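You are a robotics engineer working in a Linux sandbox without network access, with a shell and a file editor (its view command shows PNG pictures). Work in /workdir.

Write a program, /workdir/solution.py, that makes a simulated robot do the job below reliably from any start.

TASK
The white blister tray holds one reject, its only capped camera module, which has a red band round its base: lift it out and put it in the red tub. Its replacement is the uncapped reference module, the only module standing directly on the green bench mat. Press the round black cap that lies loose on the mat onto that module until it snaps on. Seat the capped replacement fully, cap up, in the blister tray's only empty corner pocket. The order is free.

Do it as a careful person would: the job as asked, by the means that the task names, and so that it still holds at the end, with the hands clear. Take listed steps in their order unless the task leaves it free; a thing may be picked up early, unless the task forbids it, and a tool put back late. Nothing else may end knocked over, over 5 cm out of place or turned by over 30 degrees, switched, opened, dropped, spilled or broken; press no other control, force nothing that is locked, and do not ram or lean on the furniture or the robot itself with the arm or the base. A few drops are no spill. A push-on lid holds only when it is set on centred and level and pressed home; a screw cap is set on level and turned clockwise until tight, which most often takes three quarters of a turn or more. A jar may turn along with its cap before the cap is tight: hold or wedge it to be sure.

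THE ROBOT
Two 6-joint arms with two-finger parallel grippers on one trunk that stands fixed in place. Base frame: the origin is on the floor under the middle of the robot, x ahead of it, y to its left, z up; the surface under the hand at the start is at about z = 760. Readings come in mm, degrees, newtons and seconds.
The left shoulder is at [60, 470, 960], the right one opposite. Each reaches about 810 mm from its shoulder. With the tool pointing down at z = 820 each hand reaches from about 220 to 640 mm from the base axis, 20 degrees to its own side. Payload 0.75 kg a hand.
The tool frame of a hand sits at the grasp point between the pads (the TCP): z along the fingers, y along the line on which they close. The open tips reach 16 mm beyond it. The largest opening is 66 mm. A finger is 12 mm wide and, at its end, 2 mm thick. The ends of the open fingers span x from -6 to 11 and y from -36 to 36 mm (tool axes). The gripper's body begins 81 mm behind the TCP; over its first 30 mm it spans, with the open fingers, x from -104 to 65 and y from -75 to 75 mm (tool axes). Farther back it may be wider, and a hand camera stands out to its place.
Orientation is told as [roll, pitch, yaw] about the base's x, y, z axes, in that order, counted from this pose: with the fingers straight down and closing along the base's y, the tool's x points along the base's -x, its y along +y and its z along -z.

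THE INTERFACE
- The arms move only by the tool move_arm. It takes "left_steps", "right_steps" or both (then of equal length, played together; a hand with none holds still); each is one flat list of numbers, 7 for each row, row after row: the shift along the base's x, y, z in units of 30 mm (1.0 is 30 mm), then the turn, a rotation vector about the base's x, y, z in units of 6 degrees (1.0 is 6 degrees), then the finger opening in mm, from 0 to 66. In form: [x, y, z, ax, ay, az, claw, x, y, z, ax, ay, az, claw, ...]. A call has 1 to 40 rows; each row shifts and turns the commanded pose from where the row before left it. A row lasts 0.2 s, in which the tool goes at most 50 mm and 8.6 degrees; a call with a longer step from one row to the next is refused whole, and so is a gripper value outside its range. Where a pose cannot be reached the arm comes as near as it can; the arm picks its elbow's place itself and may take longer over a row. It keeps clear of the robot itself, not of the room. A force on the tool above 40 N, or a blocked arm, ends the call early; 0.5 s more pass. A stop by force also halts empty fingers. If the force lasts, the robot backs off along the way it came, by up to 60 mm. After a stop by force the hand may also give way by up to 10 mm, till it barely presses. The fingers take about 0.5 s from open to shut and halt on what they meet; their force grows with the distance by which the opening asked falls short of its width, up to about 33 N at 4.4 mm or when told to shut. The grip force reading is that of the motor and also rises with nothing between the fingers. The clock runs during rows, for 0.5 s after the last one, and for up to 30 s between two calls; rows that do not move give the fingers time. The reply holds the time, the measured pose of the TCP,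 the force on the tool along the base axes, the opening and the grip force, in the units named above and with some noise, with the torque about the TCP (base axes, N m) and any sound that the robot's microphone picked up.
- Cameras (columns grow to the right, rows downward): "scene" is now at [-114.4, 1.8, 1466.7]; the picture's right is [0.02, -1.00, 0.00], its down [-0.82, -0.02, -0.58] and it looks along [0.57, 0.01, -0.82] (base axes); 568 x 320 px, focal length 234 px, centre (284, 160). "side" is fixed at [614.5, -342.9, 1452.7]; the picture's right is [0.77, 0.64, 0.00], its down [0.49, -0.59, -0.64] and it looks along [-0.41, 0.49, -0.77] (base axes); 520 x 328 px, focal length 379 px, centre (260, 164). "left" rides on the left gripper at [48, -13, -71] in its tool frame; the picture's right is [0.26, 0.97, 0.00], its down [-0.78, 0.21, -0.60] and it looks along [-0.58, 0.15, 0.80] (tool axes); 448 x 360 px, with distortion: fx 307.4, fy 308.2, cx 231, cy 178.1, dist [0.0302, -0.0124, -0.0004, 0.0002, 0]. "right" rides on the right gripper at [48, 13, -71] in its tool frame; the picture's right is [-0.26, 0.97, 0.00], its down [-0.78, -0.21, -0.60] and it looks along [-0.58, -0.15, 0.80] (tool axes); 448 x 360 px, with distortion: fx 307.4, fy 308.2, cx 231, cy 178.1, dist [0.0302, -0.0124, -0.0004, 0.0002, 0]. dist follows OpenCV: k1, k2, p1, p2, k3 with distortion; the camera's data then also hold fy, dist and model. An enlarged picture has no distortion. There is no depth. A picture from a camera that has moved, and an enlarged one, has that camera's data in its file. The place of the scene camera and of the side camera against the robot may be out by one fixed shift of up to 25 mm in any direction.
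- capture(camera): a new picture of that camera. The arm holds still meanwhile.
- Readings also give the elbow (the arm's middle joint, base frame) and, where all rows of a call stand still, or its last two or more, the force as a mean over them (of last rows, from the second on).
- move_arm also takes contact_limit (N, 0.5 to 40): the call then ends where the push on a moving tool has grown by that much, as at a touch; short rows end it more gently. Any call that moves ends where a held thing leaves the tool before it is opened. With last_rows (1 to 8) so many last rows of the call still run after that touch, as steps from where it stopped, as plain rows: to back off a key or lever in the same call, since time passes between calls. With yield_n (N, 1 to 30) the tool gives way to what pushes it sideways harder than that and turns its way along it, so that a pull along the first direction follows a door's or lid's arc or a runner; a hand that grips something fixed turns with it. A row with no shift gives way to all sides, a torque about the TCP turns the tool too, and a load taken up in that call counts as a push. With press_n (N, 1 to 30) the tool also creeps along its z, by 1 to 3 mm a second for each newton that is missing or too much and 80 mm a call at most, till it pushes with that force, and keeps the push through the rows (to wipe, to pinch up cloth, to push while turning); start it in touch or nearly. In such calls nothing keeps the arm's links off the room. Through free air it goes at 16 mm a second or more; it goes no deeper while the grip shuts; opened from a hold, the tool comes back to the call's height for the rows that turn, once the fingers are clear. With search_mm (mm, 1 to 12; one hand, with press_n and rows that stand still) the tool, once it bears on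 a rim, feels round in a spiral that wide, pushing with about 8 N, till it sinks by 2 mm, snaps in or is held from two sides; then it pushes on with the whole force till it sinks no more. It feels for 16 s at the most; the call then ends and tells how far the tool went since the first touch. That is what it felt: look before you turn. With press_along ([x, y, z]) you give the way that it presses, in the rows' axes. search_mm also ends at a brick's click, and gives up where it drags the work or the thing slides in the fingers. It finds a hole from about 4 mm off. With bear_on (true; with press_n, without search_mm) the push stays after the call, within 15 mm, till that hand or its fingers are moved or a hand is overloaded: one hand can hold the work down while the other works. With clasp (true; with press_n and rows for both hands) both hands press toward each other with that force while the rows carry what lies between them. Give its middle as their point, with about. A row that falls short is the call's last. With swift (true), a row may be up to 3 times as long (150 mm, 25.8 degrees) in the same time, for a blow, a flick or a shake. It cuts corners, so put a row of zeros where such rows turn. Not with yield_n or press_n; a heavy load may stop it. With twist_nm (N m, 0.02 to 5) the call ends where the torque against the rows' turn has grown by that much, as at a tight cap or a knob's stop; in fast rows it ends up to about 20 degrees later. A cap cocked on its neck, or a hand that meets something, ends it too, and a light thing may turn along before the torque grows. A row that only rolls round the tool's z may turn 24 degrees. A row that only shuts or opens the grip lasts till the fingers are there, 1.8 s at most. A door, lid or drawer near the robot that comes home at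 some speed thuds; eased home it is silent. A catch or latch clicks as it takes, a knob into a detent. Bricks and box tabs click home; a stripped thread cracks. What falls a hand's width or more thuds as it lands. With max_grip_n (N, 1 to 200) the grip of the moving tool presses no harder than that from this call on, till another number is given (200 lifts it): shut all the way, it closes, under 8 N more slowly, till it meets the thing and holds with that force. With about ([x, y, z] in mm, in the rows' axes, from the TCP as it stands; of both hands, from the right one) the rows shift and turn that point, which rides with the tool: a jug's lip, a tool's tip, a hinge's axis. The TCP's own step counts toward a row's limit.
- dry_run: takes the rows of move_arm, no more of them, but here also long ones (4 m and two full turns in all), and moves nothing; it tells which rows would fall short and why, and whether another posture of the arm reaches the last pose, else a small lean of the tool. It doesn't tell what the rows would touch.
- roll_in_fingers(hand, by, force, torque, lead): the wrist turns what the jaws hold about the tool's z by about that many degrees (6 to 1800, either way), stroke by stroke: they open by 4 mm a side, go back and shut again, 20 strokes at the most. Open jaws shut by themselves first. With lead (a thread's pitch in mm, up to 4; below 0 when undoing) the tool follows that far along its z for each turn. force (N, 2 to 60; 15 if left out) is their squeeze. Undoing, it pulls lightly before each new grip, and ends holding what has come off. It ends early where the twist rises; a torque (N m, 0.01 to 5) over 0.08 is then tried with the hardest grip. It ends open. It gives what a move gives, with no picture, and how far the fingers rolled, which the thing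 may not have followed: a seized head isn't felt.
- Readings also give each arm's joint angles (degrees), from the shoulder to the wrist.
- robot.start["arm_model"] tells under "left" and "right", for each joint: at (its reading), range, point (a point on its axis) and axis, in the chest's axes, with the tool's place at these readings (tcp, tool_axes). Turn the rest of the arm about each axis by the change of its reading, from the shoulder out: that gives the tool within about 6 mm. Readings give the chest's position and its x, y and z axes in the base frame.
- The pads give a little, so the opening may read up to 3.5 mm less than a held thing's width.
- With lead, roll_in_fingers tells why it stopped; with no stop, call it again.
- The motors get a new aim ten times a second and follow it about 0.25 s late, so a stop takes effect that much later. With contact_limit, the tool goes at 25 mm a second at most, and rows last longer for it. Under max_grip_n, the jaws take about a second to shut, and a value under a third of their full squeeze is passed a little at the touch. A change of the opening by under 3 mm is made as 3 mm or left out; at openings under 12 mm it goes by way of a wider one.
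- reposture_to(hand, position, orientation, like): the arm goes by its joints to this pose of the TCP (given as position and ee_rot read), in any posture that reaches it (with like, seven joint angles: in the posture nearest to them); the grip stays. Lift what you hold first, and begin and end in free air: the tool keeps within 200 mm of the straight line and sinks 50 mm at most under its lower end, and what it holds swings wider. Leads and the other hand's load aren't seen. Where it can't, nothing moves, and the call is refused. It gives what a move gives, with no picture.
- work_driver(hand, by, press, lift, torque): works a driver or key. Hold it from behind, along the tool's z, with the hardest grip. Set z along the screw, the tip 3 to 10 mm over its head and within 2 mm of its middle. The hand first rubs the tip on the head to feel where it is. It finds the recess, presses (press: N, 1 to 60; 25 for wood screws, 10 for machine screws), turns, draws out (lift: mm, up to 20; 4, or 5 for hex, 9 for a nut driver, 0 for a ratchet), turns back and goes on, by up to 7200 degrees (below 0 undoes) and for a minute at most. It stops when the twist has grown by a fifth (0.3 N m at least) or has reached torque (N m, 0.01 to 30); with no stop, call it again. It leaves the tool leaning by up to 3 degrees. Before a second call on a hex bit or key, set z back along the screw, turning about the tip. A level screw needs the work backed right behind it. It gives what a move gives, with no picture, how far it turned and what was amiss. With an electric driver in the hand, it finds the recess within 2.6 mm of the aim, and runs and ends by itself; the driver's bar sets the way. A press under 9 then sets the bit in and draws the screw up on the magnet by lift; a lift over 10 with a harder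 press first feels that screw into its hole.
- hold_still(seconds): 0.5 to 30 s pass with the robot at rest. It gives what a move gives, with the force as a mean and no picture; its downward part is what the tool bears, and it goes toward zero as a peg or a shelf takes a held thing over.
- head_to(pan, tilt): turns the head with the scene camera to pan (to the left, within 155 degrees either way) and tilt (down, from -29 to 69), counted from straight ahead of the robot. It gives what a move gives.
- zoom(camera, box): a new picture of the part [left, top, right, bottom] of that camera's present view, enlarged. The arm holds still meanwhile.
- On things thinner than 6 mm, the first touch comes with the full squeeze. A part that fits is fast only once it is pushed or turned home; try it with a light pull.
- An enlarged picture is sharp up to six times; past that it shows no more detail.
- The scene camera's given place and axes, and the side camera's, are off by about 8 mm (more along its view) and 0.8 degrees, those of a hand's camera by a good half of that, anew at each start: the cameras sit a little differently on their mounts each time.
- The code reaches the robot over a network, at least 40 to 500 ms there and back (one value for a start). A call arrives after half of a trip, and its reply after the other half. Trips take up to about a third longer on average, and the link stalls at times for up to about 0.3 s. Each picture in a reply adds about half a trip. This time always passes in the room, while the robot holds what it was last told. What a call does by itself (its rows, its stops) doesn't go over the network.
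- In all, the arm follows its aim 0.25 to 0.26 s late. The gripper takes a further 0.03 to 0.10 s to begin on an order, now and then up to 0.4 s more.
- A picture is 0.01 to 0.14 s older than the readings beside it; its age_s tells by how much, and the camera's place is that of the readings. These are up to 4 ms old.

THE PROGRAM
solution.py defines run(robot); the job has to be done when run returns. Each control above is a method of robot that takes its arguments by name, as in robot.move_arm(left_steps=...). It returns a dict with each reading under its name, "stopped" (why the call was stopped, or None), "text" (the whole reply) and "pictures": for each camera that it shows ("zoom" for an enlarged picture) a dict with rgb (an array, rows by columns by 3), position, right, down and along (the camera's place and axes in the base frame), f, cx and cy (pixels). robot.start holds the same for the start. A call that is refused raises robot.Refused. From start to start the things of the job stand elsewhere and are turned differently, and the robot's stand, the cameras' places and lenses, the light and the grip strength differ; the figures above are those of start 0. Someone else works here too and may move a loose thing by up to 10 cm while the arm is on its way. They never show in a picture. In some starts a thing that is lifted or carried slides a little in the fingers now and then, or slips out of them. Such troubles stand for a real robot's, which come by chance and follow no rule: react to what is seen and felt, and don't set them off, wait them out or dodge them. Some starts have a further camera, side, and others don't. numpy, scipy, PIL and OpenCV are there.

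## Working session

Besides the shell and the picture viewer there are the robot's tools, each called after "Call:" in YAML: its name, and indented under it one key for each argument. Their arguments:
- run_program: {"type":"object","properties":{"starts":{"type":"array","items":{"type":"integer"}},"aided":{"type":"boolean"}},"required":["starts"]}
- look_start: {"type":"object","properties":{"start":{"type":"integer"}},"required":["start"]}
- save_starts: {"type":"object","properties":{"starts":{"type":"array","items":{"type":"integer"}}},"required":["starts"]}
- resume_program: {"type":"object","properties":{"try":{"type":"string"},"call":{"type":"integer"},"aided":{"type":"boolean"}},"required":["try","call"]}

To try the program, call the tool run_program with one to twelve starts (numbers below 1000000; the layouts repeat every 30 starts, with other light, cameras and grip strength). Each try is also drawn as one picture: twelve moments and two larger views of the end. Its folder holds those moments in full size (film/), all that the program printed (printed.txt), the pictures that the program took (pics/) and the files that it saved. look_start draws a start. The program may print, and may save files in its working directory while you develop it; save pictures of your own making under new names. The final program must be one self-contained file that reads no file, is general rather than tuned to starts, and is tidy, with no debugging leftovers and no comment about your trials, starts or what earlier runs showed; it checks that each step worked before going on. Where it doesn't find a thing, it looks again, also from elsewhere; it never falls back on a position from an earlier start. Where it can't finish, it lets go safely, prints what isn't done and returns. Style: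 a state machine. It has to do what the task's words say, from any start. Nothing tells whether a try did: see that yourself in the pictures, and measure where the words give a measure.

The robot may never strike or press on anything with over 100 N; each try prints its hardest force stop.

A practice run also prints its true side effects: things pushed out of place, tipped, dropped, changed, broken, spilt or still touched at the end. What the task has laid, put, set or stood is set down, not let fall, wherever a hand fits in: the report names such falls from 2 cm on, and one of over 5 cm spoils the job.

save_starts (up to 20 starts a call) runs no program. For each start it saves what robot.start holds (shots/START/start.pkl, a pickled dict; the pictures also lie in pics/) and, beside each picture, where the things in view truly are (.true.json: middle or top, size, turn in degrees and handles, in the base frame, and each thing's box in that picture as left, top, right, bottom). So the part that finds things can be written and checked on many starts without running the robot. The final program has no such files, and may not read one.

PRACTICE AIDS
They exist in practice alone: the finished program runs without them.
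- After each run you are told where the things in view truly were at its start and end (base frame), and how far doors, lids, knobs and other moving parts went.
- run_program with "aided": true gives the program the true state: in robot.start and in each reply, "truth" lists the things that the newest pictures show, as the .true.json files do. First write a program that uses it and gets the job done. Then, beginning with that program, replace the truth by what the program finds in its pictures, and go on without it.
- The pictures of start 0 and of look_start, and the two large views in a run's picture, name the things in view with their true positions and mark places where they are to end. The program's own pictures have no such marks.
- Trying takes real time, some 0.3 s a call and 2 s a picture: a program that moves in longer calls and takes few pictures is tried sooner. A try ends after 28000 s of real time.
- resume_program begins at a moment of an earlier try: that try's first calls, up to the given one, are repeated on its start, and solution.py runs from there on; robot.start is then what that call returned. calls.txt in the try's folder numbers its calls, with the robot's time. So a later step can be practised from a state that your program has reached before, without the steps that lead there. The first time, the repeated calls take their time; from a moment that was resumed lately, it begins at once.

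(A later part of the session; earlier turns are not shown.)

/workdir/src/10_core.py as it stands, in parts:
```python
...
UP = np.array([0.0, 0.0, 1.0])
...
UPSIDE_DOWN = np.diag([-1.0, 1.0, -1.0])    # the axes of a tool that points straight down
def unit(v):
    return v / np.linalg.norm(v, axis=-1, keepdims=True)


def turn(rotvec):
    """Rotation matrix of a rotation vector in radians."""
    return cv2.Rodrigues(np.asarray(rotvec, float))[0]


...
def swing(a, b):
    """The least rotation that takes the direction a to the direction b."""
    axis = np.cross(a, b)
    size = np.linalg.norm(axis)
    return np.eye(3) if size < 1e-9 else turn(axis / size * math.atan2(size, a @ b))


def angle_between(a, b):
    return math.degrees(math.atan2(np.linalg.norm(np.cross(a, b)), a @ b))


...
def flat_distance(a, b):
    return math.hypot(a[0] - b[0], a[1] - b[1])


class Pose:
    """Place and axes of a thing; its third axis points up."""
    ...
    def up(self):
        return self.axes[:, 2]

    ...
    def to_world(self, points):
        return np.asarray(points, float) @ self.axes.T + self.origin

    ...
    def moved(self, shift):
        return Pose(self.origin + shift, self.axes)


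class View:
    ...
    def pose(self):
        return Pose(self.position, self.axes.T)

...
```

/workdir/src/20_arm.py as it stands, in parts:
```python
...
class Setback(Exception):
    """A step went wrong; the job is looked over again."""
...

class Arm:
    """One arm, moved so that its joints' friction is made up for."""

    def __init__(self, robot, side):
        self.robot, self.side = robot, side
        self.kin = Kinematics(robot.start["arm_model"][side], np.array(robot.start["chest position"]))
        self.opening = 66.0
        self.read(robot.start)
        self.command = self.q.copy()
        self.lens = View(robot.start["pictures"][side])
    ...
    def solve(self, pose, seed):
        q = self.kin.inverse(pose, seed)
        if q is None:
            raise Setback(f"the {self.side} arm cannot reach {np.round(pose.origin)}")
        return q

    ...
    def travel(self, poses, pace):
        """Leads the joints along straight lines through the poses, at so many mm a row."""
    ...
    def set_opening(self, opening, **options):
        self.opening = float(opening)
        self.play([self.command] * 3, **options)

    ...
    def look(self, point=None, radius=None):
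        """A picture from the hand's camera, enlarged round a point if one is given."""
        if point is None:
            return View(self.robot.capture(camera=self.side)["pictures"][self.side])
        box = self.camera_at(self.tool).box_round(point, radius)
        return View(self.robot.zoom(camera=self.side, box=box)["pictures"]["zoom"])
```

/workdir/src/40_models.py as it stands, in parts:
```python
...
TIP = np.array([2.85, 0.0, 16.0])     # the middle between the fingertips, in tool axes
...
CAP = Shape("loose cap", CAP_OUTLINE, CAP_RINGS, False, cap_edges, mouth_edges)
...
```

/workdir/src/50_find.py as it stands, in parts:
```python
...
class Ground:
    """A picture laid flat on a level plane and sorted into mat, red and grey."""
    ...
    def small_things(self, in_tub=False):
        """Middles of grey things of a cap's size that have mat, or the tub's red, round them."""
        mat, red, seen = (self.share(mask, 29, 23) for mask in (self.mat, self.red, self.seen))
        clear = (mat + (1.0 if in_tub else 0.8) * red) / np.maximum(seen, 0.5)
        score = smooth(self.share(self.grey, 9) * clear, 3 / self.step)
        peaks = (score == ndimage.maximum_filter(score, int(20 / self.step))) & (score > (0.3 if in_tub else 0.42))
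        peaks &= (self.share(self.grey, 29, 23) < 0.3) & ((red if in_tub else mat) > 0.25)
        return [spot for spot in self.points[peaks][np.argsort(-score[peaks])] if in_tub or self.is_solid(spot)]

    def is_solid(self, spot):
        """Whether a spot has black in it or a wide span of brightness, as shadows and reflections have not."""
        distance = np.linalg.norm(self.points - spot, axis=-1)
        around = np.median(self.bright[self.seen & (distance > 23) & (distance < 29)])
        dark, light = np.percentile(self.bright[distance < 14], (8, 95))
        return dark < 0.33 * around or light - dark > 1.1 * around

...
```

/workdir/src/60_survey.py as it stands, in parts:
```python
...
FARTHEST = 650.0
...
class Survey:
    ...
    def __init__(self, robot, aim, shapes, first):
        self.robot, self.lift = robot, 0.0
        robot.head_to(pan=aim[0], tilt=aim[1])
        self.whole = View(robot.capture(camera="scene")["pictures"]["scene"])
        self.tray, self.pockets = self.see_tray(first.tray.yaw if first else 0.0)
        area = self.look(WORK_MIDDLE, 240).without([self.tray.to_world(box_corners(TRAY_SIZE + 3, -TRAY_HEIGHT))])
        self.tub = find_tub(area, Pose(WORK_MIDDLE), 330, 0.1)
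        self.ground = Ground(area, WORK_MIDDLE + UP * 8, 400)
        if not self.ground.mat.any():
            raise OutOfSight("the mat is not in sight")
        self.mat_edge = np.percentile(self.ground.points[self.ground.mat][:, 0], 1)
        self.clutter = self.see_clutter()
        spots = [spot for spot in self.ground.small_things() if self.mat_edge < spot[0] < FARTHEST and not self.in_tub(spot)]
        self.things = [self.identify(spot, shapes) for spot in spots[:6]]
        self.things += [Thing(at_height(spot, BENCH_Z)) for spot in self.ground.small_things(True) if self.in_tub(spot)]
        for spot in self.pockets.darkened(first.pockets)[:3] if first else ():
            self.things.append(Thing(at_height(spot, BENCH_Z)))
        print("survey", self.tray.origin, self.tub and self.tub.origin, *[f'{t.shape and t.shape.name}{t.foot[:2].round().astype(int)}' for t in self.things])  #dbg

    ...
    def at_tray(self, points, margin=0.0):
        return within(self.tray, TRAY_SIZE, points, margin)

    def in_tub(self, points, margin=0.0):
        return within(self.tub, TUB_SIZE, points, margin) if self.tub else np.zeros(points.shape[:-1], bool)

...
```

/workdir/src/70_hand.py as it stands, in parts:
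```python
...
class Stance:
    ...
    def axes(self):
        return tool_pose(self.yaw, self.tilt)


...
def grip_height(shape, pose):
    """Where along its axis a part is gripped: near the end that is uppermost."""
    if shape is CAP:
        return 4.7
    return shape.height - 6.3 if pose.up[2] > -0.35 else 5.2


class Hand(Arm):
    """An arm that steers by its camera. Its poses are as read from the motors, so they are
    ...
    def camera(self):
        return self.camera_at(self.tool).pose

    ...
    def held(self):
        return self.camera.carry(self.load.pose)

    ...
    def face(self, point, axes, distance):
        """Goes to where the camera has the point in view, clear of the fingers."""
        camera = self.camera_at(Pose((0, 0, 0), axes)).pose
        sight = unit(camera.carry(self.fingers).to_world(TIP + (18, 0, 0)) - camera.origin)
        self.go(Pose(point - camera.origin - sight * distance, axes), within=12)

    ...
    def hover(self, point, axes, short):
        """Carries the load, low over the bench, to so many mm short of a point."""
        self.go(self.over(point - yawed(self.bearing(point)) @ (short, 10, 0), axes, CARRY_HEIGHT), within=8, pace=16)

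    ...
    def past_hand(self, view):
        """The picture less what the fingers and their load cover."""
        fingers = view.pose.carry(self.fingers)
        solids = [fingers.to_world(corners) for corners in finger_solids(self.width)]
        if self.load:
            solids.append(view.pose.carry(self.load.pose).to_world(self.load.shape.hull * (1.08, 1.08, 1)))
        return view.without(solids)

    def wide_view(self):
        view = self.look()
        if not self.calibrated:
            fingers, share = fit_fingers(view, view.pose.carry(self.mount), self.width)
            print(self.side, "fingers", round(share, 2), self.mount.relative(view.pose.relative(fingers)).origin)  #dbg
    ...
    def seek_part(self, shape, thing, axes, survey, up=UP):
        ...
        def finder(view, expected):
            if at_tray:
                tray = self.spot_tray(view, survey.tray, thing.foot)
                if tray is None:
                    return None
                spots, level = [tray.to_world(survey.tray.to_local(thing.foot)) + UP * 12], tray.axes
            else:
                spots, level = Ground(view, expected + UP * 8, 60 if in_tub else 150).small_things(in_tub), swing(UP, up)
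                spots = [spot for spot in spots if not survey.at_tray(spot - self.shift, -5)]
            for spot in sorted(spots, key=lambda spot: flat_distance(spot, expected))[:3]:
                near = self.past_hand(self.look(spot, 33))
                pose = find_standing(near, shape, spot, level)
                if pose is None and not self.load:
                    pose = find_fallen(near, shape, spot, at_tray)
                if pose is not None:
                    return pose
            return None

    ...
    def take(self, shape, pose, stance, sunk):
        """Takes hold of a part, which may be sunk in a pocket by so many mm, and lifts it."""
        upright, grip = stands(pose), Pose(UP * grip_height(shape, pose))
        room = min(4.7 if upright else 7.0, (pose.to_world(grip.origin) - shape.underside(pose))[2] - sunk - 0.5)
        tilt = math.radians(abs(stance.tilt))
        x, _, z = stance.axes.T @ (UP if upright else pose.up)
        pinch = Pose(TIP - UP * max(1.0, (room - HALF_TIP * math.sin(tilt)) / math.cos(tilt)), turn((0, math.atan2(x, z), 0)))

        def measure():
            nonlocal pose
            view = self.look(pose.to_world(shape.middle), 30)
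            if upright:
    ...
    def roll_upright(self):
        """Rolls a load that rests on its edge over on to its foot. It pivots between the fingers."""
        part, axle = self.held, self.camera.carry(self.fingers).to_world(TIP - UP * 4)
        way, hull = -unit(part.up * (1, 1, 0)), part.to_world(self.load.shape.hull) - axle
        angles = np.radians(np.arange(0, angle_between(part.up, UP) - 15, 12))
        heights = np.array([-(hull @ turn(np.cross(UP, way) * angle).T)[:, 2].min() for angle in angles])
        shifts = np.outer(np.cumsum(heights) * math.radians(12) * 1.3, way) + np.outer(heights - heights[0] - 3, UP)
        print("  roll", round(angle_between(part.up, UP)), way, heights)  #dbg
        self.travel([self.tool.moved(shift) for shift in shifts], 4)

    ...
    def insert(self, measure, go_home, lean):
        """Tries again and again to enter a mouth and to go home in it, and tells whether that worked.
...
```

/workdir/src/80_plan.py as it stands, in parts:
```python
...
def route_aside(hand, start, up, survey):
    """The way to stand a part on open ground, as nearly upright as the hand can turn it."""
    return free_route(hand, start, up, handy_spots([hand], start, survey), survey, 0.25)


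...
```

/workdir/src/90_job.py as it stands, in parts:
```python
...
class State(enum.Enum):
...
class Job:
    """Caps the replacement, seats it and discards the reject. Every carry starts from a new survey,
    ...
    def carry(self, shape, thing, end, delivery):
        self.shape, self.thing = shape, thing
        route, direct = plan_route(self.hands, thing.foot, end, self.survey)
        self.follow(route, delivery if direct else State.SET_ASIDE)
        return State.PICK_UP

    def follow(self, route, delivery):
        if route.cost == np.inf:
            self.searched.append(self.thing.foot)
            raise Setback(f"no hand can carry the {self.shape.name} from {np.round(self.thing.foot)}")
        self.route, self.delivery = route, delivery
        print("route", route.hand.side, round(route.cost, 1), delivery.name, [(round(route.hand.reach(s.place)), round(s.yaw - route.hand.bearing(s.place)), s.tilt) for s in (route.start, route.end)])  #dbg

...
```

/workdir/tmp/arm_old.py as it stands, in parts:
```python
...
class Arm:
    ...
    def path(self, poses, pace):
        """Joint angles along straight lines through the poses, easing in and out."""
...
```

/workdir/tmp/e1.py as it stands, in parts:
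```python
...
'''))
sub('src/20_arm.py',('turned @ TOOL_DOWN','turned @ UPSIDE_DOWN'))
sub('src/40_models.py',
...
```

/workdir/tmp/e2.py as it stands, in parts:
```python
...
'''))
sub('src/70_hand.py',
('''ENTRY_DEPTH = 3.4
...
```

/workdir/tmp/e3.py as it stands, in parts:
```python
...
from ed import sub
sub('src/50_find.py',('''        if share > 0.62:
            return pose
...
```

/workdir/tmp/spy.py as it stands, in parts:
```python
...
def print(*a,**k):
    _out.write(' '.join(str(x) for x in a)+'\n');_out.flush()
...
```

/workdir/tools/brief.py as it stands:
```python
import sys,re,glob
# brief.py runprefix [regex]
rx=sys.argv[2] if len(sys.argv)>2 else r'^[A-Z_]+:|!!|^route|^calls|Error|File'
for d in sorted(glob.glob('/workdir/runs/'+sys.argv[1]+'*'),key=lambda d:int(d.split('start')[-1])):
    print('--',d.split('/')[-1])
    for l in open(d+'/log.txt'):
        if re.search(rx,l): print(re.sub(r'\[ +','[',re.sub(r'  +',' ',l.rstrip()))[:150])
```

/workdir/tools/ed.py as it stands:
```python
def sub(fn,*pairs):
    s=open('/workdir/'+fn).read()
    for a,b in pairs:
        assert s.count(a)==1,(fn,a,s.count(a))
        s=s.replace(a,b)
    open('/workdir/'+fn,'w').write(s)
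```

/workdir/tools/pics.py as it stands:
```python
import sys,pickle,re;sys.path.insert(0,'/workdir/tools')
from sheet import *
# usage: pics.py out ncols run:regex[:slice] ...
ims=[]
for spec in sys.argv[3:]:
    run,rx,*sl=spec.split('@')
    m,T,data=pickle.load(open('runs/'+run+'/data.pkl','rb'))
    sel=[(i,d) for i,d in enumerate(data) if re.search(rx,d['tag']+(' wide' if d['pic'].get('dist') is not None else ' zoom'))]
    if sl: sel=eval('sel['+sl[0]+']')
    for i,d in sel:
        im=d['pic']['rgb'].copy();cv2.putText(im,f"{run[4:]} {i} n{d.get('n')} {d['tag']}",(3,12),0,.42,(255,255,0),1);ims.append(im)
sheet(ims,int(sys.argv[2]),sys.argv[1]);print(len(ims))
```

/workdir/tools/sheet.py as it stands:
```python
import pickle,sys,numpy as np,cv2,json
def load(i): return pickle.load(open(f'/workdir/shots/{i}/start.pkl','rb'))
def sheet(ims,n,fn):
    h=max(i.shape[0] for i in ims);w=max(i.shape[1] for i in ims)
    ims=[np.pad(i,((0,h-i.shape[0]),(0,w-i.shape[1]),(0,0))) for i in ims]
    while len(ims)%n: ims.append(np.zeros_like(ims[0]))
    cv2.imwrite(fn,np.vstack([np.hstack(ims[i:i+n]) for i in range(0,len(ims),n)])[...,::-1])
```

```bash
cd /workdir && python3 tools/brief.py 026 '^[A-Z_]+:|!!|^route|^calls|Error|File|roll|INJ|^survey|truth' | sed -e "s/'red-banded.*'reference module':/M/" -e "s/array//g" | cut -c1-170 | head -150
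```

```text
-- 026_start1
survey [493.88 -127.77 771.00] [294.76 114.40 759.99] uncapped module[437 83] loose cap[415 173]
route left 0.0 PRESS_CAP [(463, 0, 20), (540, 0, 20)]
route left 1.7 SET_ASIDE [(463, -30, -26), (471, -30, 30)]
INJECTED flip
 roll 124 [-0.55 0.84 0.00] [12.62 12.77 12.98 12.91 13.54 13.57 13.01 11.89 10.24 8.15]
 truth {'red-banded reject module': ([382.00, -103.00, 771.00]), 'red-banded reject module tilt': 0, 'reject tub': ([298.00, 120.00, 777.00]
survey [493.88 -127.77 771.00] [294.73 114.38 759.99] uncapped module[437 83] None[468 274]
route left 0.0 PRESS_CAP [(453, 0, 20), (540, 0, 20)]
route left 2.4 SET_ASIDE [(450, -30, 30), (472, -30, -26)]
 roll 122 [0.31 -0.95 0.00] [11.57 11.56 11.58 11.55 12.10 12.12 11.62 10.60 9.12]
 truth {'red-banded reject module': ([382.00, -103.00, 771.00]), 'red-banded reject module tilt': 0, 'reject tub': ([298.00, 120.00, 777.00]
survey [493.88 -127.77 771.00] [294.75 114.35 759.99] uncapped module[437 83] None[444 166]
route left 0.0 PRESS_CAP [(490, 0, 20), (540, 0, 20)]
route left 2.4 SET_ASIDE [(486, -30, 30), (471, -60, -26)]
 roll 122 [-0.05 -1.00 0.00] [11.98 11.95 11.94 11.87 12.36 12.32 11.74 10.64 9.08]
 truth {'red-banded reject module': ([382.00, -103.00, 771.00]), 'red-banded reject module tilt': 0, 'reject tub': ([298.00, 120.00, 777.00]
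survey [493.88 -127.77 771.00] [294.72 114.32 759.99] uncapped module[437 83] None[480 230]
route left 0.0 PRESS_CAP [(484, 0, 20), (540, 0, 20)]
route left 2.4 SET_ASIDE [(479, -30, 30), (472, -30, -26)]
 roll 122 [0.31 -0.95 0.00] [12.83 12.74 12.62 12.42 12.76 12.54 11.77 10.49 8.75]
 truth {'red-banded reject module': ([382.00, -103.00, 771.00]), 'red-banded reject module tilt': 0, 'reject tub': ([298.00, 120.00, 777.00]
survey [493.88 -127.77 771.00] [294.77 114.35 759.99] uncapped module[437 83] None[438 168]
route left 0.0 PRESS_CAP [(483, 0, 20), (540, 0, 20)]
route left 2.4 SET_ASIDE [(480, -30, 30), (471, -60, -26)]
 roll 122 [-0.05 -1.00 0.00] [11.06 10.93 10.85 10.77 11.30 11.33 10.87 9.93 8.56]
 truth {'red-banded reject module': ([382.00, -103.00, 771.00]), 'red-banded reject module tilt': 0, 'reject tub': ([298.00, 120.00, 777.00]
survey [493.88 -127.77 771.00] [294.80 114.40 759.99] uncapped module[437 83] None[477 227]
route left 0.0 PRESS_CAP [(482, 0, 20), (540, 0, 20)]
route left 2.4 SET_ASIDE [(478, -30, 30), (472, -30, -26)]
 roll 122 [0.32 -0.95 0.00] [11.52 11.54 11.57 11.58 12.15 12.19 11.69 10.69 9.22]
 truth {'red-banded reject module': ([382.00, -103.00, 771.00]), 'red-banded reject module tilt': 0, 'reject tub': ([298.00, 120.00, 777.00]
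survey [493.88 -127.77 771.00] [294.77 114.34 759.99] uncapped module[437 83] None[441 164]
route left 0.0 PRESS_CAP [(489, 0, 20), (540, 0, 20)]
route left 2.3 SET_ASIDE [(486, -30, 30), (471, -60, -26)]
 roll 122 [-0.06 -1.00 0.00] [12.31 12.12 11.92 11.69 12.01 11.81 11.09 9.89 8.26]
 truth {'red-banded reject module': ([382.00, -103.00, 771.00]), 'red-banded reject module tilt': 0, 'reject tub': ([298.00, 120.00, 777.00]
survey [493.87 -127.77 771.00] [294.73 114.32 759.99] uncapped module[437 83] None[482 233]
route left 0.0 PRESS_CAP [(483, 0, 20), (540, 0, 20)]
route left 1.8 SET_ASIDE [(478, -30, 30), (442, -30, -26)]
 roll 122 [0.32 -0.95 0.00] [12.32 12.22 12.12 11.95 12.35 12.21 11.54 10.36 8.73]
 truth {'red-banded reject module': ([382.00, -103.00, 771.00]), 'red-banded reject module tilt': 0, 'reject tub': ([298.00, 120.00, 777.00]
survey [493.88 -127.77 771.00] [294.75 114.38 759.99] uncapped module[437 83] None[430 174]
route left 0.0 PRESS_CAP [(474, 0, 20), (540, 0, 20)]
route left 2.0 SET_ASIDE [(468, -28, -26), (471, -30, 30)]
PICK_UP: the left arm cannot reach [441.00 124.00 909.00]
survey [493.88 -127.77 771.00] [294.75 114.36 759.99] uncapped module[437 83] None[430 174]
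route left 1.4 PRESS_CAP [(426, -15, 12), (540, 0, 12)]
route left 2.1 SET_ASIDE [(470, -30, 30), (471, -60, -26)]
 truth {'red-banded reject module': ([382.00, -103.00, 771.00]), 'red-banded reject module tilt': 0, 'reject tub': ([298.00, 120.00, 777.00]
survey [493.88 -127.77 771.00] [294.74 114.33 759.99] uncapped module[437 83] loose cap[472 238] None[594 404]
route left 0.0 PRESS_CAP [(473, 0, 20), (540, 0, 20)]
 !! 402 heard: snap
 truth {'red-banded reject module': ([382.00, -103.00, 771.00]), 'red-banded reject module tilt': 0, 'reject tub': ([298.00, 120.00, 777.00]
survey [493.88 -127.77 771.00] [294.71 114.29 759.99] capped module[434 83]
route left 0.0 SEAT [(537, 0, 20), (603, 0, 20)]
 File "solution.py", line 1908, in run
 File "solution.py", line 1607, in run
 File "solution.py", line 1873, in _seat
 def _seat(self): raise ZeroDivisionError
ZeroDivisionError
calls 429 pics 189 cpu 119
-- 026_start2
survey [604.51 -213.45 771.00] [376.87 1.44 760.00] uncapped module[502 13] loose cap[527 86]
route left 0.3 PRESS_CAP [(604, 0, 24), (635, 0, 24)]
route left 1.5 SET_ASIDE [(604, 0, 30), (461, 30, -26)]
INJECTED flip
 roll 124 [1.00 0.00 0.00] [11.77 11.91 12.16 12.11 12.85 13.02 12.63 11.68 10.22 8.32]
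 truth {'red-banded reject module': ([482.00, -203.00, 771.00]), 'red-banded reject module tilt': 0, 'reject tub': ([369.00, -6.00, 777.00])
survey [604.51 -213.33 771.00] [376.79 1.48 760.00] uncapped module[504 13] None[506 252]
route left 0.3 PRESS_CAP [(496, 0, 24), (636, 0, 24)]
route left 2.1 SET_ASIDE [(493, -30, 30), (470, -30, -26)]
 roll 122 [0.69 -0.72 0.00] [10.09 9.76 9.49 9.36 9.82 9.85 9.45 8.64 7.45]
 truth {'red-banded reject module': ([482.00, -203.00, 771.00]), 'red-banded reject module tilt': 0, 'reject tub': ([369.00, -6.00, 777.00])
survey [604.30 -213.33 771.00] [376.72 1.48 760.00] uncapped module[503 14] None[512 341]
route left 0.3 PRESS_CAP [(469, 0, 24), (636, 0, 24)]
route left 1.7 SET_ASIDE [(467, -30, 30), (464, 30, -26)]
 roll 122 [1.00 -0.05 0.00] [11.23 11.19 11.16 11.19 11.74 11.77 11.30 10.33 8.90]
 truth {'red-banded reject module': ([482.00, -203.00, 771.00]), 'red-banded reject module tilt': 0, 'reject tub': ([369.00, -6.00, 777.00])
survey [604.31 -213.33 771.00] [376.72 1.50 760.00] uncapped module[503 14] None[446 212]
route left 0.3 PRESS_CAP [(464, 0, 24), (636, 0, 24)]
route left 1.6 SET_ASIDE [(463, -30, 30), (456, 30, -26)]
 roll 122 [0.98 0.19 0.00] [11.06 11.13 11.23 11.35 12.01 12.15 11.75 10.84 9.46]
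 truth {'red-banded reject module': ([482.00, -203.00, 771.00]), 'red-banded reject module tilt': 0, 'reject tub': ([369.00, -6.00, 777.00])
survey [604.30 -213.33 771.00] [376.69 1.50 760.00] uncapped module[503 14] None[495 316]
route left 0.3 PRESS_CAP [(462, 0, 24), (636, 0, 24)]
route left 1.6 SET_ASIDE [(460, 30, -26), (471, -30, 30)]
PICK_UP: the left arm cannot reach [539.00 287.00 974.00]
survey [604.30 -213.33 771.00] [376.69 1.48 760.00] uncapped module[503 14] uncapped module[503 319]
route left 2.7 PRESS_CAP [(565, -30, 28), (636, -15, 28)]
PICK_UP: the left hand does not see the loose cap
survey [604.30 -213.33 771.00] [376.72 1.49 760.00] uncapped module[503 14] None[495 316]
SURVEY: the loose cap is not in sight
survey [602.10 -212.86 771.00] [374.87 1.97 760.00] uncapped module[501 14] None[494 317]
route left 0.3 PRESS_CAP [(460, 0, 24), (634, 0, 24)]
route left 1.6 SET_ASIDE [(460, 30, -26), (471, -30, 30)]
PICK_UP: the left arm cannot reach [540.00 288.00 975.00]
survey [601.86 -212.66 771.00] [374.68 1.97 760.00] uncapped module[499 14] uncapped module[501 319]
route left 2.6 PRESS_CAP [(564, -30, 24), (633, 0, 24)]
PICK_UP: the left hand does not see the loose cap
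survey [602.00 -212.67 771.00] [374.70 1.98 760.00] uncapped module[499 14] uncapped module[501 319]
SURVEY: the loose cap is not in sight
survey [606.49 -214.61 771.00] [378.37 0.74 760.00] uncapped module[503 13] None[496 314]
route left 0.3 PRESS_CAP [(463, 0, 24), (637, 0, 24)]
route left 1.6 SET_ASIDE [(460, -30, 30), (459, 30, -26)]
 roll 122 [0.99 -0.12 0.00] [12.88 12.90 12.87 12.79 13.19 13.01 12.26 10.98 9.21]
 truth {'red-banded reject module': ([482.00, -203.00, 771.00]), 'red-banded reject module tilt': 0, 'reject tub': ([369.00, -6.00, 777.00])
survey [606.50 -214.61 771.00] [378.27 0.69 760.00] uncapped module[503 12] None[426 186]
route left 0.4 PRESS_CAP [(463, 0, 24), (637, 0, 24)]
route left 1.5 SET_ASIDE [(460, -30, 30), (452, 0, -26)]
 roll 122 [0.91 -0.42 0.00] [11.89 11.76 11.62 11.52 11.92 11.80 11.16 10.03 8.47]
 truth {'red-banded reject module': ([482.00, -203.00, 771.00]), 'red-banded reject module tilt': 0, 'reject tub': ([369.00, -6.00, 777.00])
survey [606.49 -214.61 771.00] [378.26 0.71 760.00] uncapped module[503 12] None[459 278]
route left 0.5 PRESS_CAP [(443, 0, 24), (637, 0, 24)]
route left 1.4 SET_ASIDE [(439, 0, -26), (470, -30, 30)]
PICK_UP: the left arm cannot reach [486.00 227.00 975.00]
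survey [606.49 -214.61 771.00] [378.29 0.71 760.00] uncapped module[503 13] None[459 278]
route left 2.7 PRESS_CAP [(567, -30, 28), (637, -15, 28)]
PICK_UP: the left hand does not see the loose cap
survey [606.50 -214.61 771.00] [378.29 0.70 760.00] uncapped module[503 12] None[459 280]
SURVEY: the loose cap is not in sight
survey [604.21 -213.34 771.00] [376.63 1.63 760.00] None[458 281] uncapped module[501 13]
route left 0.5 PRESS_CAP [(440, 0, 24), (635, 0, 24)]
route left 1.4 SET_ASIDE [(438, 0, -26), (470, -30, 30)]
PICK_UP: the left arm cannot reach [486.00 228.00 975.00]
survey [604.22 -213.34 771.00] [376.61 1.63 760.00] None[458 281] uncapped module[501 13]
route left 2.7 PRESS_CAP [(565, -30, 28), (635, 0, 28)]
PICK_UP: the left hand does not see the loose cap
survey [604.28 -213.32 771.00] [376.60 1.61 760.00] None[458 281] uncapped module[501 13]
SURVEY: the loose cap is not in sight
survey [601.90 -212.58 771.00] [374.75 2.04 760.00] uncapped module[501 15] None[456 281]
route left 0.5 PRESS_CAP [(439, 0, 24), (634, 0, 24)]
route left 1.4 SET_ASIDE [(438, 0, -26), (470, -30, 30)]
PICK_UP: the left arm cannot reach [486.00 227.00 975.00]
survey [601.91 -212.59 771.00] [374.79 2.05 760.00] uncapped module[501 15] None[456 281]
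route left 2.6 PRESS_CAP [(564, -30, 24), (634, 0, 24)]
PICK_UP: the left hand does not see the loose cap
survey [601.91 -212.59 771.00] [374.77 2.05 760.00] uncapped module[501 15] None[456 281]
SURVEY: the loose cap is not in sight
survey [606.50 -214.48 771.00] [378.37 0.63 760.00] uncapped module[505 12] None[459 280]
route left 0.6 PRESS_CAP [(442, 0, 24), (638, 0, 24)]
route left 1.4 SET_ASIDE [(439, 0, -26), (470, -30, 30)]
PICK_UP: the left arm cannot reach [485.00 227.00 975.00]
survey [606.50 -214.48 771.00] [378.36 0.64 760.00] uncapped module[505 12] None[459 280]
route left 2.7 PRESS_CAP [(567, -30, 28), (638, -15, 28)]
PICK_UP: the left hand does not see the loose cap
survey [606.51 -214.49 771.00] [378.41 0.67 760.00] uncapped module[503 12] None[459 280]
SURVEY: the loose cap is not in sight
survey [604.26 -213.35 771.00] [376.50 1.46 760.00] uncapped module[503 14] None[456 280]
route left 0.5 PRESS_CAP [(439, 0, 24), (636, 0, 24)]
```

```bash
cd /workdir && for s in 1 2 4 6; do echo "-- $s"; grep -E "truth|  roll|^route.*ASIDE|^PICK" runs/026_start$s/log.txt | sed -E "s/.*'round cap': array\((.*)\), 'round cap tilt': ([0-9]+).*/cap \1 \2/; s/route (left|right) .* SET_ASIDE/ASIDE/; s/  roll ([0-9]+).*/roll \1/; s/PICK_UP: the (left|right) //" | cut -c1-60 | head -24 | tr '\n' ';' | tr -s ' '; echo; done; grep -n -m2 -B14 "  roll" runs/026_start1/log.txt | cut -c1-110 | tail -16
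```

```text
-- 1
ASIDE [(463, -30, -26), (471, -30, 30)];roll 124;cap [ 472.00, 280.00, 766.00] 180;ASIDE [(450, -30, 30), (472, -30, -26)];roll 122;cap [ 448.00, 172.00, 766.00] 180;ASIDE [(486, -30, 30), (471, -60, -26)];roll 122;cap [ 483.00, 237.00, 766.00] 180;ASIDE [(479, -30, 30), (472, -30, -26)];roll 122;cap [ 442.00, 174.00, 766.00] 180;ASIDE [(480, -30, 30), (471, -60, -26)];roll 122;cap [ 480.00, 235.00, 766.00] 180;ASIDE [(478, -30, 30), (472, -30, -26)];roll 122;cap [ 445.00, 170.00, 766.00] 180;ASIDE [(486, -30, 30), (471, -60, -26)];roll 122;cap [ 483.00, 240.00, 766.00] 180;ASIDE [(478, -30, 30), (442, -30, -26)];roll 122;cap [ 429.00, 179.00, 772.00] 90;
-- 2
ASIDE [(604, 0, 30), (461, 30, -26)];roll 124;cap [ 494.00, 245.00, 766.00] 180;ASIDE [(493, -30, 30), (470, -30, -26)];roll 122;cap [ 500.00, 332.00, 766.00] 180;ASIDE [(467, -30, 30), (464, 30, -26)];roll 122;cap [ 436.00, 204.00, 766.00] 180;ASIDE [(463, -30, 30), (456, 30, -26)];roll 122;cap [ 484.00, 307.00, 766.00] 180;ASIDE [(460, 30, -26), (471, -30, 30)];arm cannot reach [ 539.00 287.00 974.00];hand does not see the loose cap;ASIDE [(460, 30, -26), (471, -30, 30)];arm cannot reach [ 540.00 288.00 975.00];hand does not see the loose cap;ASIDE [(460, -30, 30), (459, 30, -26)];roll 122;cap [ 415.00, 180.00, 766.00] 180;ASIDE [(460, -30, 30), (452, 0, -26)];roll 122;cap [ 447.00, 272.00, 766.00] 180;
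-- 4
ASIDE [(454, -30, 30), (464, -60, -26)];roll 125;cap [ 465.00, 196.00, 766.00] 180;ASIDE [(475, -60, -26), (462, -30, 30)];arm cannot reach [ 442.00 121.00 979.00];ASIDE [(470, -60, -26), (462, -30, 30)];arm cannot reach [ 455.00 114.00 979.00];ASIDE [(475, -60, -26), (462, -30, 30)];arm cannot reach [ 442.00 121.00 980.00];ASIDE [(471, -60, -26), (462, -30, 30)];arm cannot reach [ 456.00 114.00 979.00];ASIDE [(475, -60, -26), (462, -30, 30)];arm cannot reach [ 442.00 122.00 980.00];ASIDE [(470, -60, -26), (462, -30, 30)];arm cannot reach [ 455.00 113.00 979.00];ASIDE [(474, -60, -26), (462, -30, 30)];arm cannot reach [ 458.00 110.00 979.00];ASIDE [(471, -60, -26), (462, -30, 30)];arm cannot reach [ 456.00 113.00 979.00];ASIDE [(475, -60, -26), (462, -30, 30)];arm cannot reach [ 458.00 110.00 979.00];ASIDE [(472, -60, -26), (462, -30, 30)];arm cannot reach [ 459.00 114.00 979.00];ASIDE [(475, -60, -26), (462, -30, 30)];
-- 6
ASIDE [(531, -90, 30), (447, 0, -26)];roll 125;cap [ 464.00, 212.00, 766.00] 180;ASIDE [(463, -30, 30), (472, -60, -26)];roll 124;cap [ 504.00, 288.00, 766.00] 180;ASIDE [(460, -30, 30), (430, 0, -26)];roll 124;cap [ 424.00, 226.00, 766.00] 180;ASIDE [(423, -30, 30), (472, -60, -26)];roll 125;cap [ 489.00, 244.00, 766.00] 180;ASIDE [(467, -30, 30), (442, 30, -26)];roll 124;cap [ 432.00, 208.00, 766.00] 180;ASIDE [(440, -30, 30), (472, -60, -26)];roll 124;cap [ 486.00, 225.00, 772.00] 90;ASIDE [(472, -56, 30), (442, 30, -26)];roll 35;cap [ 419.00, 208.00, 766.00] 0;cap [ 483.00, 182.00, 777.00] 0;
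--
56-    adv left [ 4.80  3.26 -9.20] [-0.83 -0.42  0.80] 440
57-  take [  3.28   3.98  11.38] [ 0.02  0.04 -1.00] (3, 0.99)
58-    adv left [  4.87   2.29 -11.28] [-0.26  0.38  0.88] 444
59-  take [-0.02 -0.68  1.72] [ 0.02  0.04 -1.00] (3, 1.0)
60-    adv left [ 0.43 -0.99 -1.50] [ 1.06  1.35  0.40] 444
61-  take [ 0.59 -1.83  0.15] [ 0.02  0.04 -1.00] (3, 1.0)
62-== SET_ASIDE t=91
63-    adv left [  8.56   2.30 -14.55] [ 0.86 -1.06 -0.95] 486
64-    snk left [ 0.00  0.00 -3.50] [-1.40  0.17 -0.30] 487
65-  lower 3.8 [-18.40  17.50   4.50]
66-    snk left [ 0.00  0.00 -3.50] [ 1.11 -0.28  3.30] 486
67-  lower 0.2 [-19.50  16.80   7.40]
68-    snk left [ 0.00  0.00 -3.50] [ 2.06 -0.04  3.50] 487
69-  lower 0.0 [-16.60  15.50  10.70]
70:  roll 122 [ 0.31 -0.95  0.00] [ 11.57  11.56  11.58  11.55  12.10  12.12  11.62  10.60   9.12]
```

```bash
cd /workdir && grep -n -m1 -B14 "cannot reach" runs/026_start4/log.txt | cut -c1-130;  grep -n -m1 -B8 "cannot reach" runs/026_start2/log.txt | cut -c1-130; python3 - <<'EOF'
import pickle
m,T,d=pickle.load(open('/workdir/runs/026_start4/data.pkl','rb'))
print([(i,x['tag'][:4]+x['tag'].split()[-1][0],x['n']) for i,x in enumerate(d[14:40],14)])
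EOF
```

```text
41-route left 0.0 PRESS_CAP [(480, 0, 20), (599, 0, 20)]
42-== PICK_UP t=50
43-  cand loose cap [ 450.87  199.82  780.87] [ 450.64  200.47  775.76] [ 0.01  0.04  1.00] 0.32
44-  coarse [ 450.82  200.20  775.45] [ 0.01  0.05  1.00] 0.3
45-  coarse [ 450.49  200.77  783.17] [-0.03 -0.04 -1.00] 0.88
46-route left 2.1 SET_ASIDE [(475, -60, -26), (462, -30, 30)]
47-  cand loose cap [ 474.32   50.54  780.87] [ 470.89   56.29  797.34] [ 0.02 -0.01  1.00] 0.35
48-  coarse [ 471.38   55.43  795.77] [-0.04  0.05  1.00] 0.4
49-  coarse [ 477.85   33.34  763.53] [-0.28 -0.28 -0.92] 0.41
50-  cand uncapped module [ 474.32   50.54  780.87] [ 475.99   43.65  773.85] [ 0.05  0.04  1.00] 0.84
51-  cand loose cap [ 466.82   53.54  780.87] [ 458.25   59.55  801.27] [ 0.06  0.02  1.00] 0.43
52-  coarse [ 459.34   61.42  804.88] [-0.09 -0.08  0.99] 0.27
53-  coarse [ 479.28   32.81  749.83] [-0.35  0.25 -0.90] 0.46
54-  cand uncapped module [ 466.82   53.54  780.87] [ 470.46   44.27  772.35] [ 0.05  0.04  1.00] 0.83
55:PICK_UP: the left arm cannot reach [ 442.00  121.00  979.00]
169-  coarse [ 339.47  379.86  786.72] [-0.00 -0.27 -0.96] 0.07
170-  cand uncapped module [ 340.16  372.43  772.13] [ 333.39  375.00  765.43] [ 0.00 -0.00  1.00] 0.06
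171-  tumbled [ 322.78  387.31  744.17] [ 0.93  0.05 -0.35] 0.43 0.32
172-  cand loose cap [ 338.66  411.43  772.13] [ 332.57  403.05  756.78] [-0.01 -0.01  1.00] 0.05
173-  coarse [ 342.51  424.66  734.97] [-0.32 -0.00  0.95] 0.06
174-  coarse [ 354.24  407.46  776.62] [ 0.28 -0.00 -0.96] 0.1
175-  cand uncapped module [ 338.66  411.43  772.13] [ 331.42  408.57  771.92] [ 0.00  0.00  1.00] 0.05
176-  tumbled [ 320.86  433.06  746.10] [ 0.94  0.04 -0.35] 0.43 0.31
177:PICK_UP: the left arm cannot reach [ 539.00  287.00  974.00]
[(14, 'SURVs', 38), (15, 'SURVs', 39), (16, 'SURVs', 40), (17, 'SURVs', 41), (18, 'SURVs', 42), (19, 'PICKl', 44), (20, 'PICKl', 45), (21, 'PICKl', 47), (22, 'PICKl', 48), (23, 'PICKl', 50), (24, 'PICKl', 51), (25, 'SURVs', 54), (26, 'SURVs', 55), (27, 'SURVs', 56), (28, 'SURVs', 57), (29, 'SURVs', 58), (30, 'PICKl', 60), (31, 'PICKl', 61), (32, 'PICKl', 62), (33, 'PICKl', 64), (34, 'PICKl', 66), (35, 'SURVs', 69), (36, 'SURVs', 70), (37, 'SURVs', 71), (38, 'SURVs', 72), (39, 'SURVs', 73)]
```

```bash
cd /workdir && python3 tools/pics.py tmp/a.png 3 '026_start4@PICK.*wide@2:5' '026_start2@PICK.*wide@9:12'
```

```text
6
```

View /workdir/tmp/a.png

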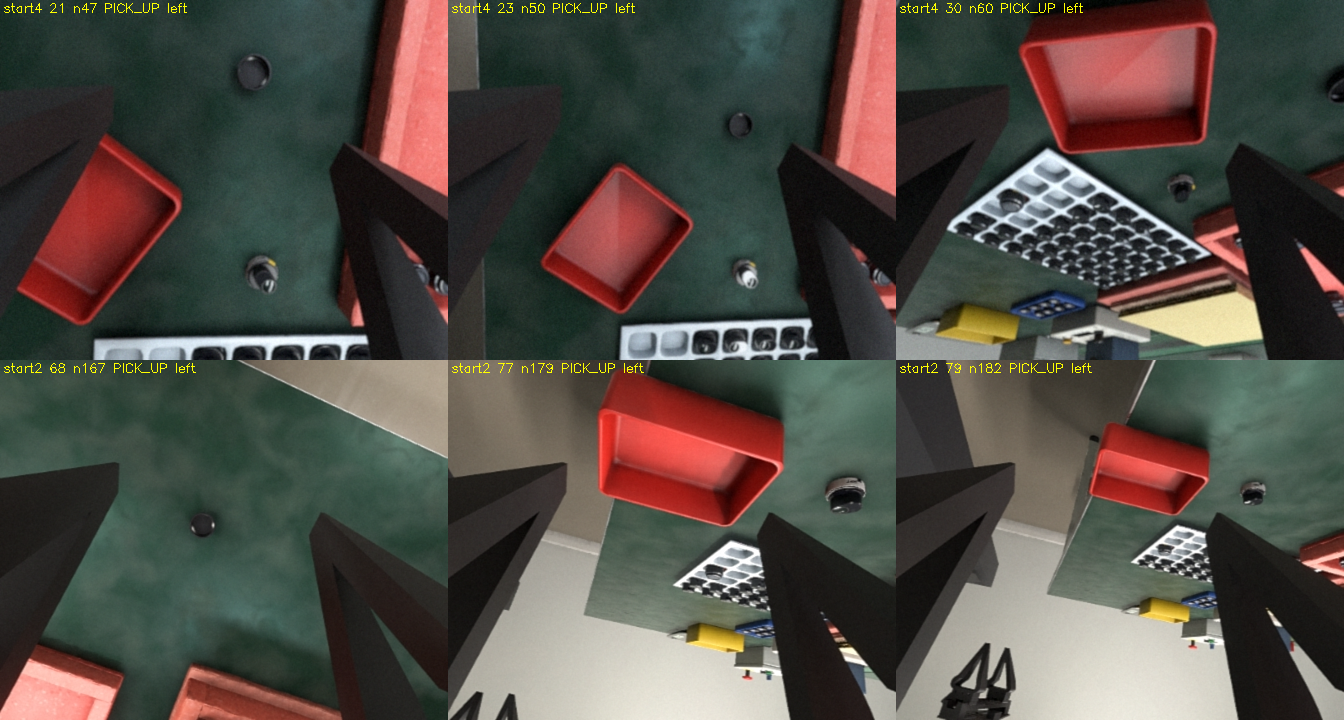

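```bash
cd /workdir && cat > tmp/e4.py <<'EOF'
import sys; sys.path.insert(0,'tools')
from ed import sub
sub('src/50_find.py',
('''        return [spot for spot in self.points[peaks][np.argsort(-score[peaks])] if in_tub or self.is_solid(spot)]
''','''        return self.points[peaks][np.argsort(-score[peaks])]
'''))
sub('src/60_survey.py',
('''        spots = [spot for spot in self.ground.small_things() if self.mat_edge < spot[0] < FARTHEST and not self.in_tub(spot)]
''','''        spots = [spot for spot in self.ground.small_things()
                 if self.mat_edge < spot[0] < FARTHEST and not self.in_tub(spot) and self.ground.is_solid(spot)]
'''))
sub('src/20_arm.py',
('''class Arm:
''','''class OutOfReach(Setback):
    """A move was not begun, since the arm cannot make it."""


class Arm:
'''),
('''raise Setback(f"the {self.side} arm cannot reach''','''raise OutOfReach(f"the {self.side} arm cannot reach'''))
sub('src/70_hand.py',
('''            if self.load:
                self.hover(expected, axes, short - beyond / 3)
            else:
                self.face(expected + UP * 8 + outward * beyond, axes, distance)
            view''','''            try:
                if self.load:
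                    self.hover(expected, axes, short - beyond / 3)
                else:
                    self.face(expected + UP * 8 + outward * beyond, axes, distance)
            except OutOfReach:
                continue
            view'''),
('''                spots, level = Ground(view, expected + UP * 8, 60 if in_tub else 150).small_things(in_tub), swing(UP, up)
                spots = [spot for spot in spots if not survey.at_tray(spot - self.shift, -5)]
            for spot in sorted(spots, key=lambda spot: flat_distance(spot, expected))[:3]:
''','''                ground, level = Ground(view, expected + UP * 8, 60 if in_tub else 150), swing(UP, up)
                spots = [spot for spot in ground.small_things(in_tub) if not survey.at_tray(spot - self.shift, -5)]
                spots.sort(key=lambda spot: flat_distance(spot, expected) - 80 * ground.is_solid(spot))
            for spot in spots[:3]:
'''),
('''    if shape is CAP:
        return 4.7
    return shape.height - 6.3 if pose.up[2] > -0.35 else 5.2
''','''    if pose.up[2] < -0.35:
        return 2.0 if shape is CAP else 5.2
    return 4.7 if shape is CAP else shape.height - 6.3
'''),
('''min(4.7 if upright else 7.0,''','''min(4.7 if abs(pose.up[2]) > 0.9 else 7.0,'''),
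('to_world(TIP - UP * 4)','to_world(TIP - UP * 3)'),
)
EOF
python3 tmp/e4.py && cat > tmp/expP.py <<'EOF'
_n=[0];_mode=['x']
def _tilt(h):
    h.look(h.held.to_world(CAP.middle) if h.load else h.tool.origin-UP*50,40);return h.robot.T.get('round cap tilt')
_pick=Job.pick_up
def _pick_up(self):
    if _n[0]>=6: raise ZeroDivisionError
    _mode[0]='right'
    if self.shape is CAP and self.robot.T.get('round cap tilt',0)<20:
        hand=self.hand;_mode[0]='flip'
        self.follow(route_aside(hand,self.thing.foot,-UP,self.survey),State.SET_ASIDE)
        r=_pick(self)
        p=hand.load.pose;ax=p.axes@UPSIDE_DOWN
        hand.load.pose=Pose(p.to_world(CAP.middle)-ax@CAP.middle,ax)
        return r
    return _pick(self)
Job.pick_up=_pick_up
_roll=Hand.roll_upright
def _roll2(self):
    if _mode[0]=='flip': return _roll(self)
    _n[0]+=1
    G=(12,5)[_n[0]%2]
    if G!=12: self.set_opening(0,max_grip_n=G)
    part, axle = self.held, self.camera.carry(self.fingers).to_world(TIP - UP * 3)
    way, hull = -unit(part.up * (1, 1, 0)), part.to_world(self.load.shape.hull) - axle
    angles = np.radians(np.arange(0, angle_between(part.up, UP) - 15, 12))
    heights = np.array([-(hull @ turn(np.cross(UP, way) * angle).T)[:, 2].min() for angle in angles])
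    shifts = np.outer(np.cumsum(heights) * math.radians(12) * 1.3, way) + np.outer(heights - heights[0] - 3, UP)
    t0=self.tool;out=[f'{_tilt(self)}'];f0=self.force.copy()
    for chunk in np.array_split(shifts,3):
        self.travel([t0.moved(s) for s in chunk],4)
        d=self.tool.origin-t0.origin
        out.append(f'({chunk[-1]@way:.0f},{chunk[-1][2]:.0f})->({d@way:.0f},{d[2]:.1f}) F{(self.force-f0)[2]:.0f} {_tilt(self)}')
    print('ROLL',G,round(heights[0]),*out)
Hand.roll_upright=_roll2
_letgo=Hand.let_go
def _let_go(self):
    _letgo(self)
    print('AFTER',_mode[0],_tilt(self))
Hand.let_go=_let_go
EOF
python3 tools/build.py tmp/expP.py tmp/spy.py
```

```text
(no output)
```

Call:
run_program:
  starts: [1,4]
  aided: true

```text
start 1: the program ran to its end; ended at 970 s after 655 calls; force stops 0; side effects: none; picture: runs/027_start1/film.png
truly, at the start (base frame, mm): red-banded reject module middle [382.0, -103.0, 771.0], turned -90.0 degrees; reject tub middle [298.0, 120.0, 777.0], turned 64.0 degrees; reference module middle [443.0, 91.0, 770.0], turned -164.0 degrees; fourth end pocket top [382.0, -36.0, 761.0], turned 90.0 degrees; round cap middle [382.0, -103.0, 778.0], turned -90.0 degrees; round cap middle [420.0, 180.0, 766.0], turned -90.0 degrees; camera module middle [382.0, -170.0, 771.0], turned 90.0 degrees; camera module middle [416.0, -171.0, 771.0], turned 88.0 degrees; camera module middle [381.0, -205.0, 771.0], turned 89.0 degrees; camera module middle [450.0, -104.0, 771.0], turned 88.0 degrees; camera module middle [449.0, -137.0, 771.0], turned 98.0 degrees; camera module middle [450.0, -70.0, 771.0], turned 90.0 degrees; camera module middle [416.0, -204.0, 771.0], turned 85.0 degrees; camera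 module middle [450.0, -171.0, 771.0], turned 93.0 degrees; camera module middle [449.0, -36.0, 771.0], turned 91.0 degrees; camera module middle [483.0, -104.0, 771.0], turned 95.0 degrees
truly, at the end (base frame, mm): red-banded reject module middle [382.0, -103.0, 771.0], turned -90.0 degrees; reject tub middle [298.0, 120.0, 777.0], turned 64.0 degrees; reference module middle [443.0, 91.0, 770.0], turned -164.0 degrees; fourth end pocket top [382.0, -36.0, 761.0], turned 90.0 degrees; camera module middle [381.0, -205.0, 771.0], turned 89.0 degrees; camera module middle [416.0, -204.0, 771.0], turned 85.0 degrees; camera module middle [382.0, -170.0, 771.0], turned 90.0 degrees; camera module middle [450.0, -205.0, 771.0], turned 97.0 degrees; camera module middle [416.0, -171.0, 771.0], turned 88.0 degrees; round cap middle [440.0, 185.0, 766.0], turned 84.0 degrees; camera module middle [450.0, -171.0, 771.0], turned 93.0 degrees; camera module middle [483.0, -204.0, 771.0], turned 86.0 degrees; round cap middle [382.0, -103.0, 778.0], turned -90.0 degrees; camera module middle [484.0, -171.0, 771.0], turned 90.0 degrees; camera module middle [449.0, -137.0, 771.0], turned 98.0 degrees; camera module middle [517.0, -204.0, 771.0], turned 91.0 degrees

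start 4: the program ran to its end; ended at 678 s after 534 calls; force stops 0; side effects: none; picture: runs/027_start4/film.png
truly, at the start (base frame, mm): red-banded reject module middle [382.0, -103.0, 771.0], turned -90.0 degrees; reject tub middle [354.0, 84.0, 777.0], turned 145.0 degrees; reference module middle [488.0, 40.0, 770.0], turned -142.0 degrees; fourth end pocket top [382.0, -36.0, 761.0], turned 90.0 degrees; round cap middle [382.0, -103.0, 778.0], turned -90.0 degrees; camera module middle [382.0, -170.0, 771.0], turned 90.0 degrees; camera module middle [416.0, -171.0, 771.0], turned 88.0 degrees; camera module middle [381.0, -205.0, 771.0], turned 89.0 degrees; camera module middle [450.0, -104.0, 771.0], turned 88.0 degrees; camera module middle [449.0, -137.0, 771.0], turned 98.0 degrees; camera module middle [416.0, -204.0, 771.0], turned 85.0 degrees; camera module middle [450.0, -70.0, 771.0], turned 90.0 degrees; camera module middle [450.0, -171.0, 771.0], turned 93.0 degrees; camera module middle [449.0, -36.0, 771.0], turned 91.0 degrees; camera module middle [450.0, -205.0, 771.0], turned 97.0 degrees; camera module middle [483.0, -104.0, 771.0], turned 95.0 degrees
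truly, at the end (base frame, mm): red-banded reject module middle [382.0, -103.0, 771.0], turned -90.0 degrees; reject tub middle [349.0, 81.0, 777.0], turned 145.0 degrees; reference module middle [488.0, 40.0, 770.0], turned -142.0 degrees; fourth end pocket top [382.0, -36.0, 761.0], turned 90.0 degrees; camera module middle [381.0, -205.0, 771.0], turned 89.0 degrees; camera module middle [416.0, -204.0, 771.0], turned 85.0 degrees; camera module middle [382.0, -170.0, 771.0], turned 90.0 degrees; round cap middle [418.0, 196.0, 766.0], turned -84.0 degrees; camera module middle [450.0, -205.0, 771.0], turned 97.0 degrees; camera module middle [416.0, -171.0, 771.0], turned 88.0 degrees; camera module middle [450.0, -171.0, 771.0], turned 93.0 degrees; camera module middle [483.0, -204.0, 771.0], turned 86.0 degrees; round cap middle [382.0, -103.0, 778.0], turned -90.0 degrees; camera module middle [484.0, -171.0, 771.0], turned 90.0 degrees; camera module middle [449.0, -137.0, 771.0], turned 98.0 degrees; camera module middle [517.0, -204.0, 771.0], turned 91.0 degrees
```

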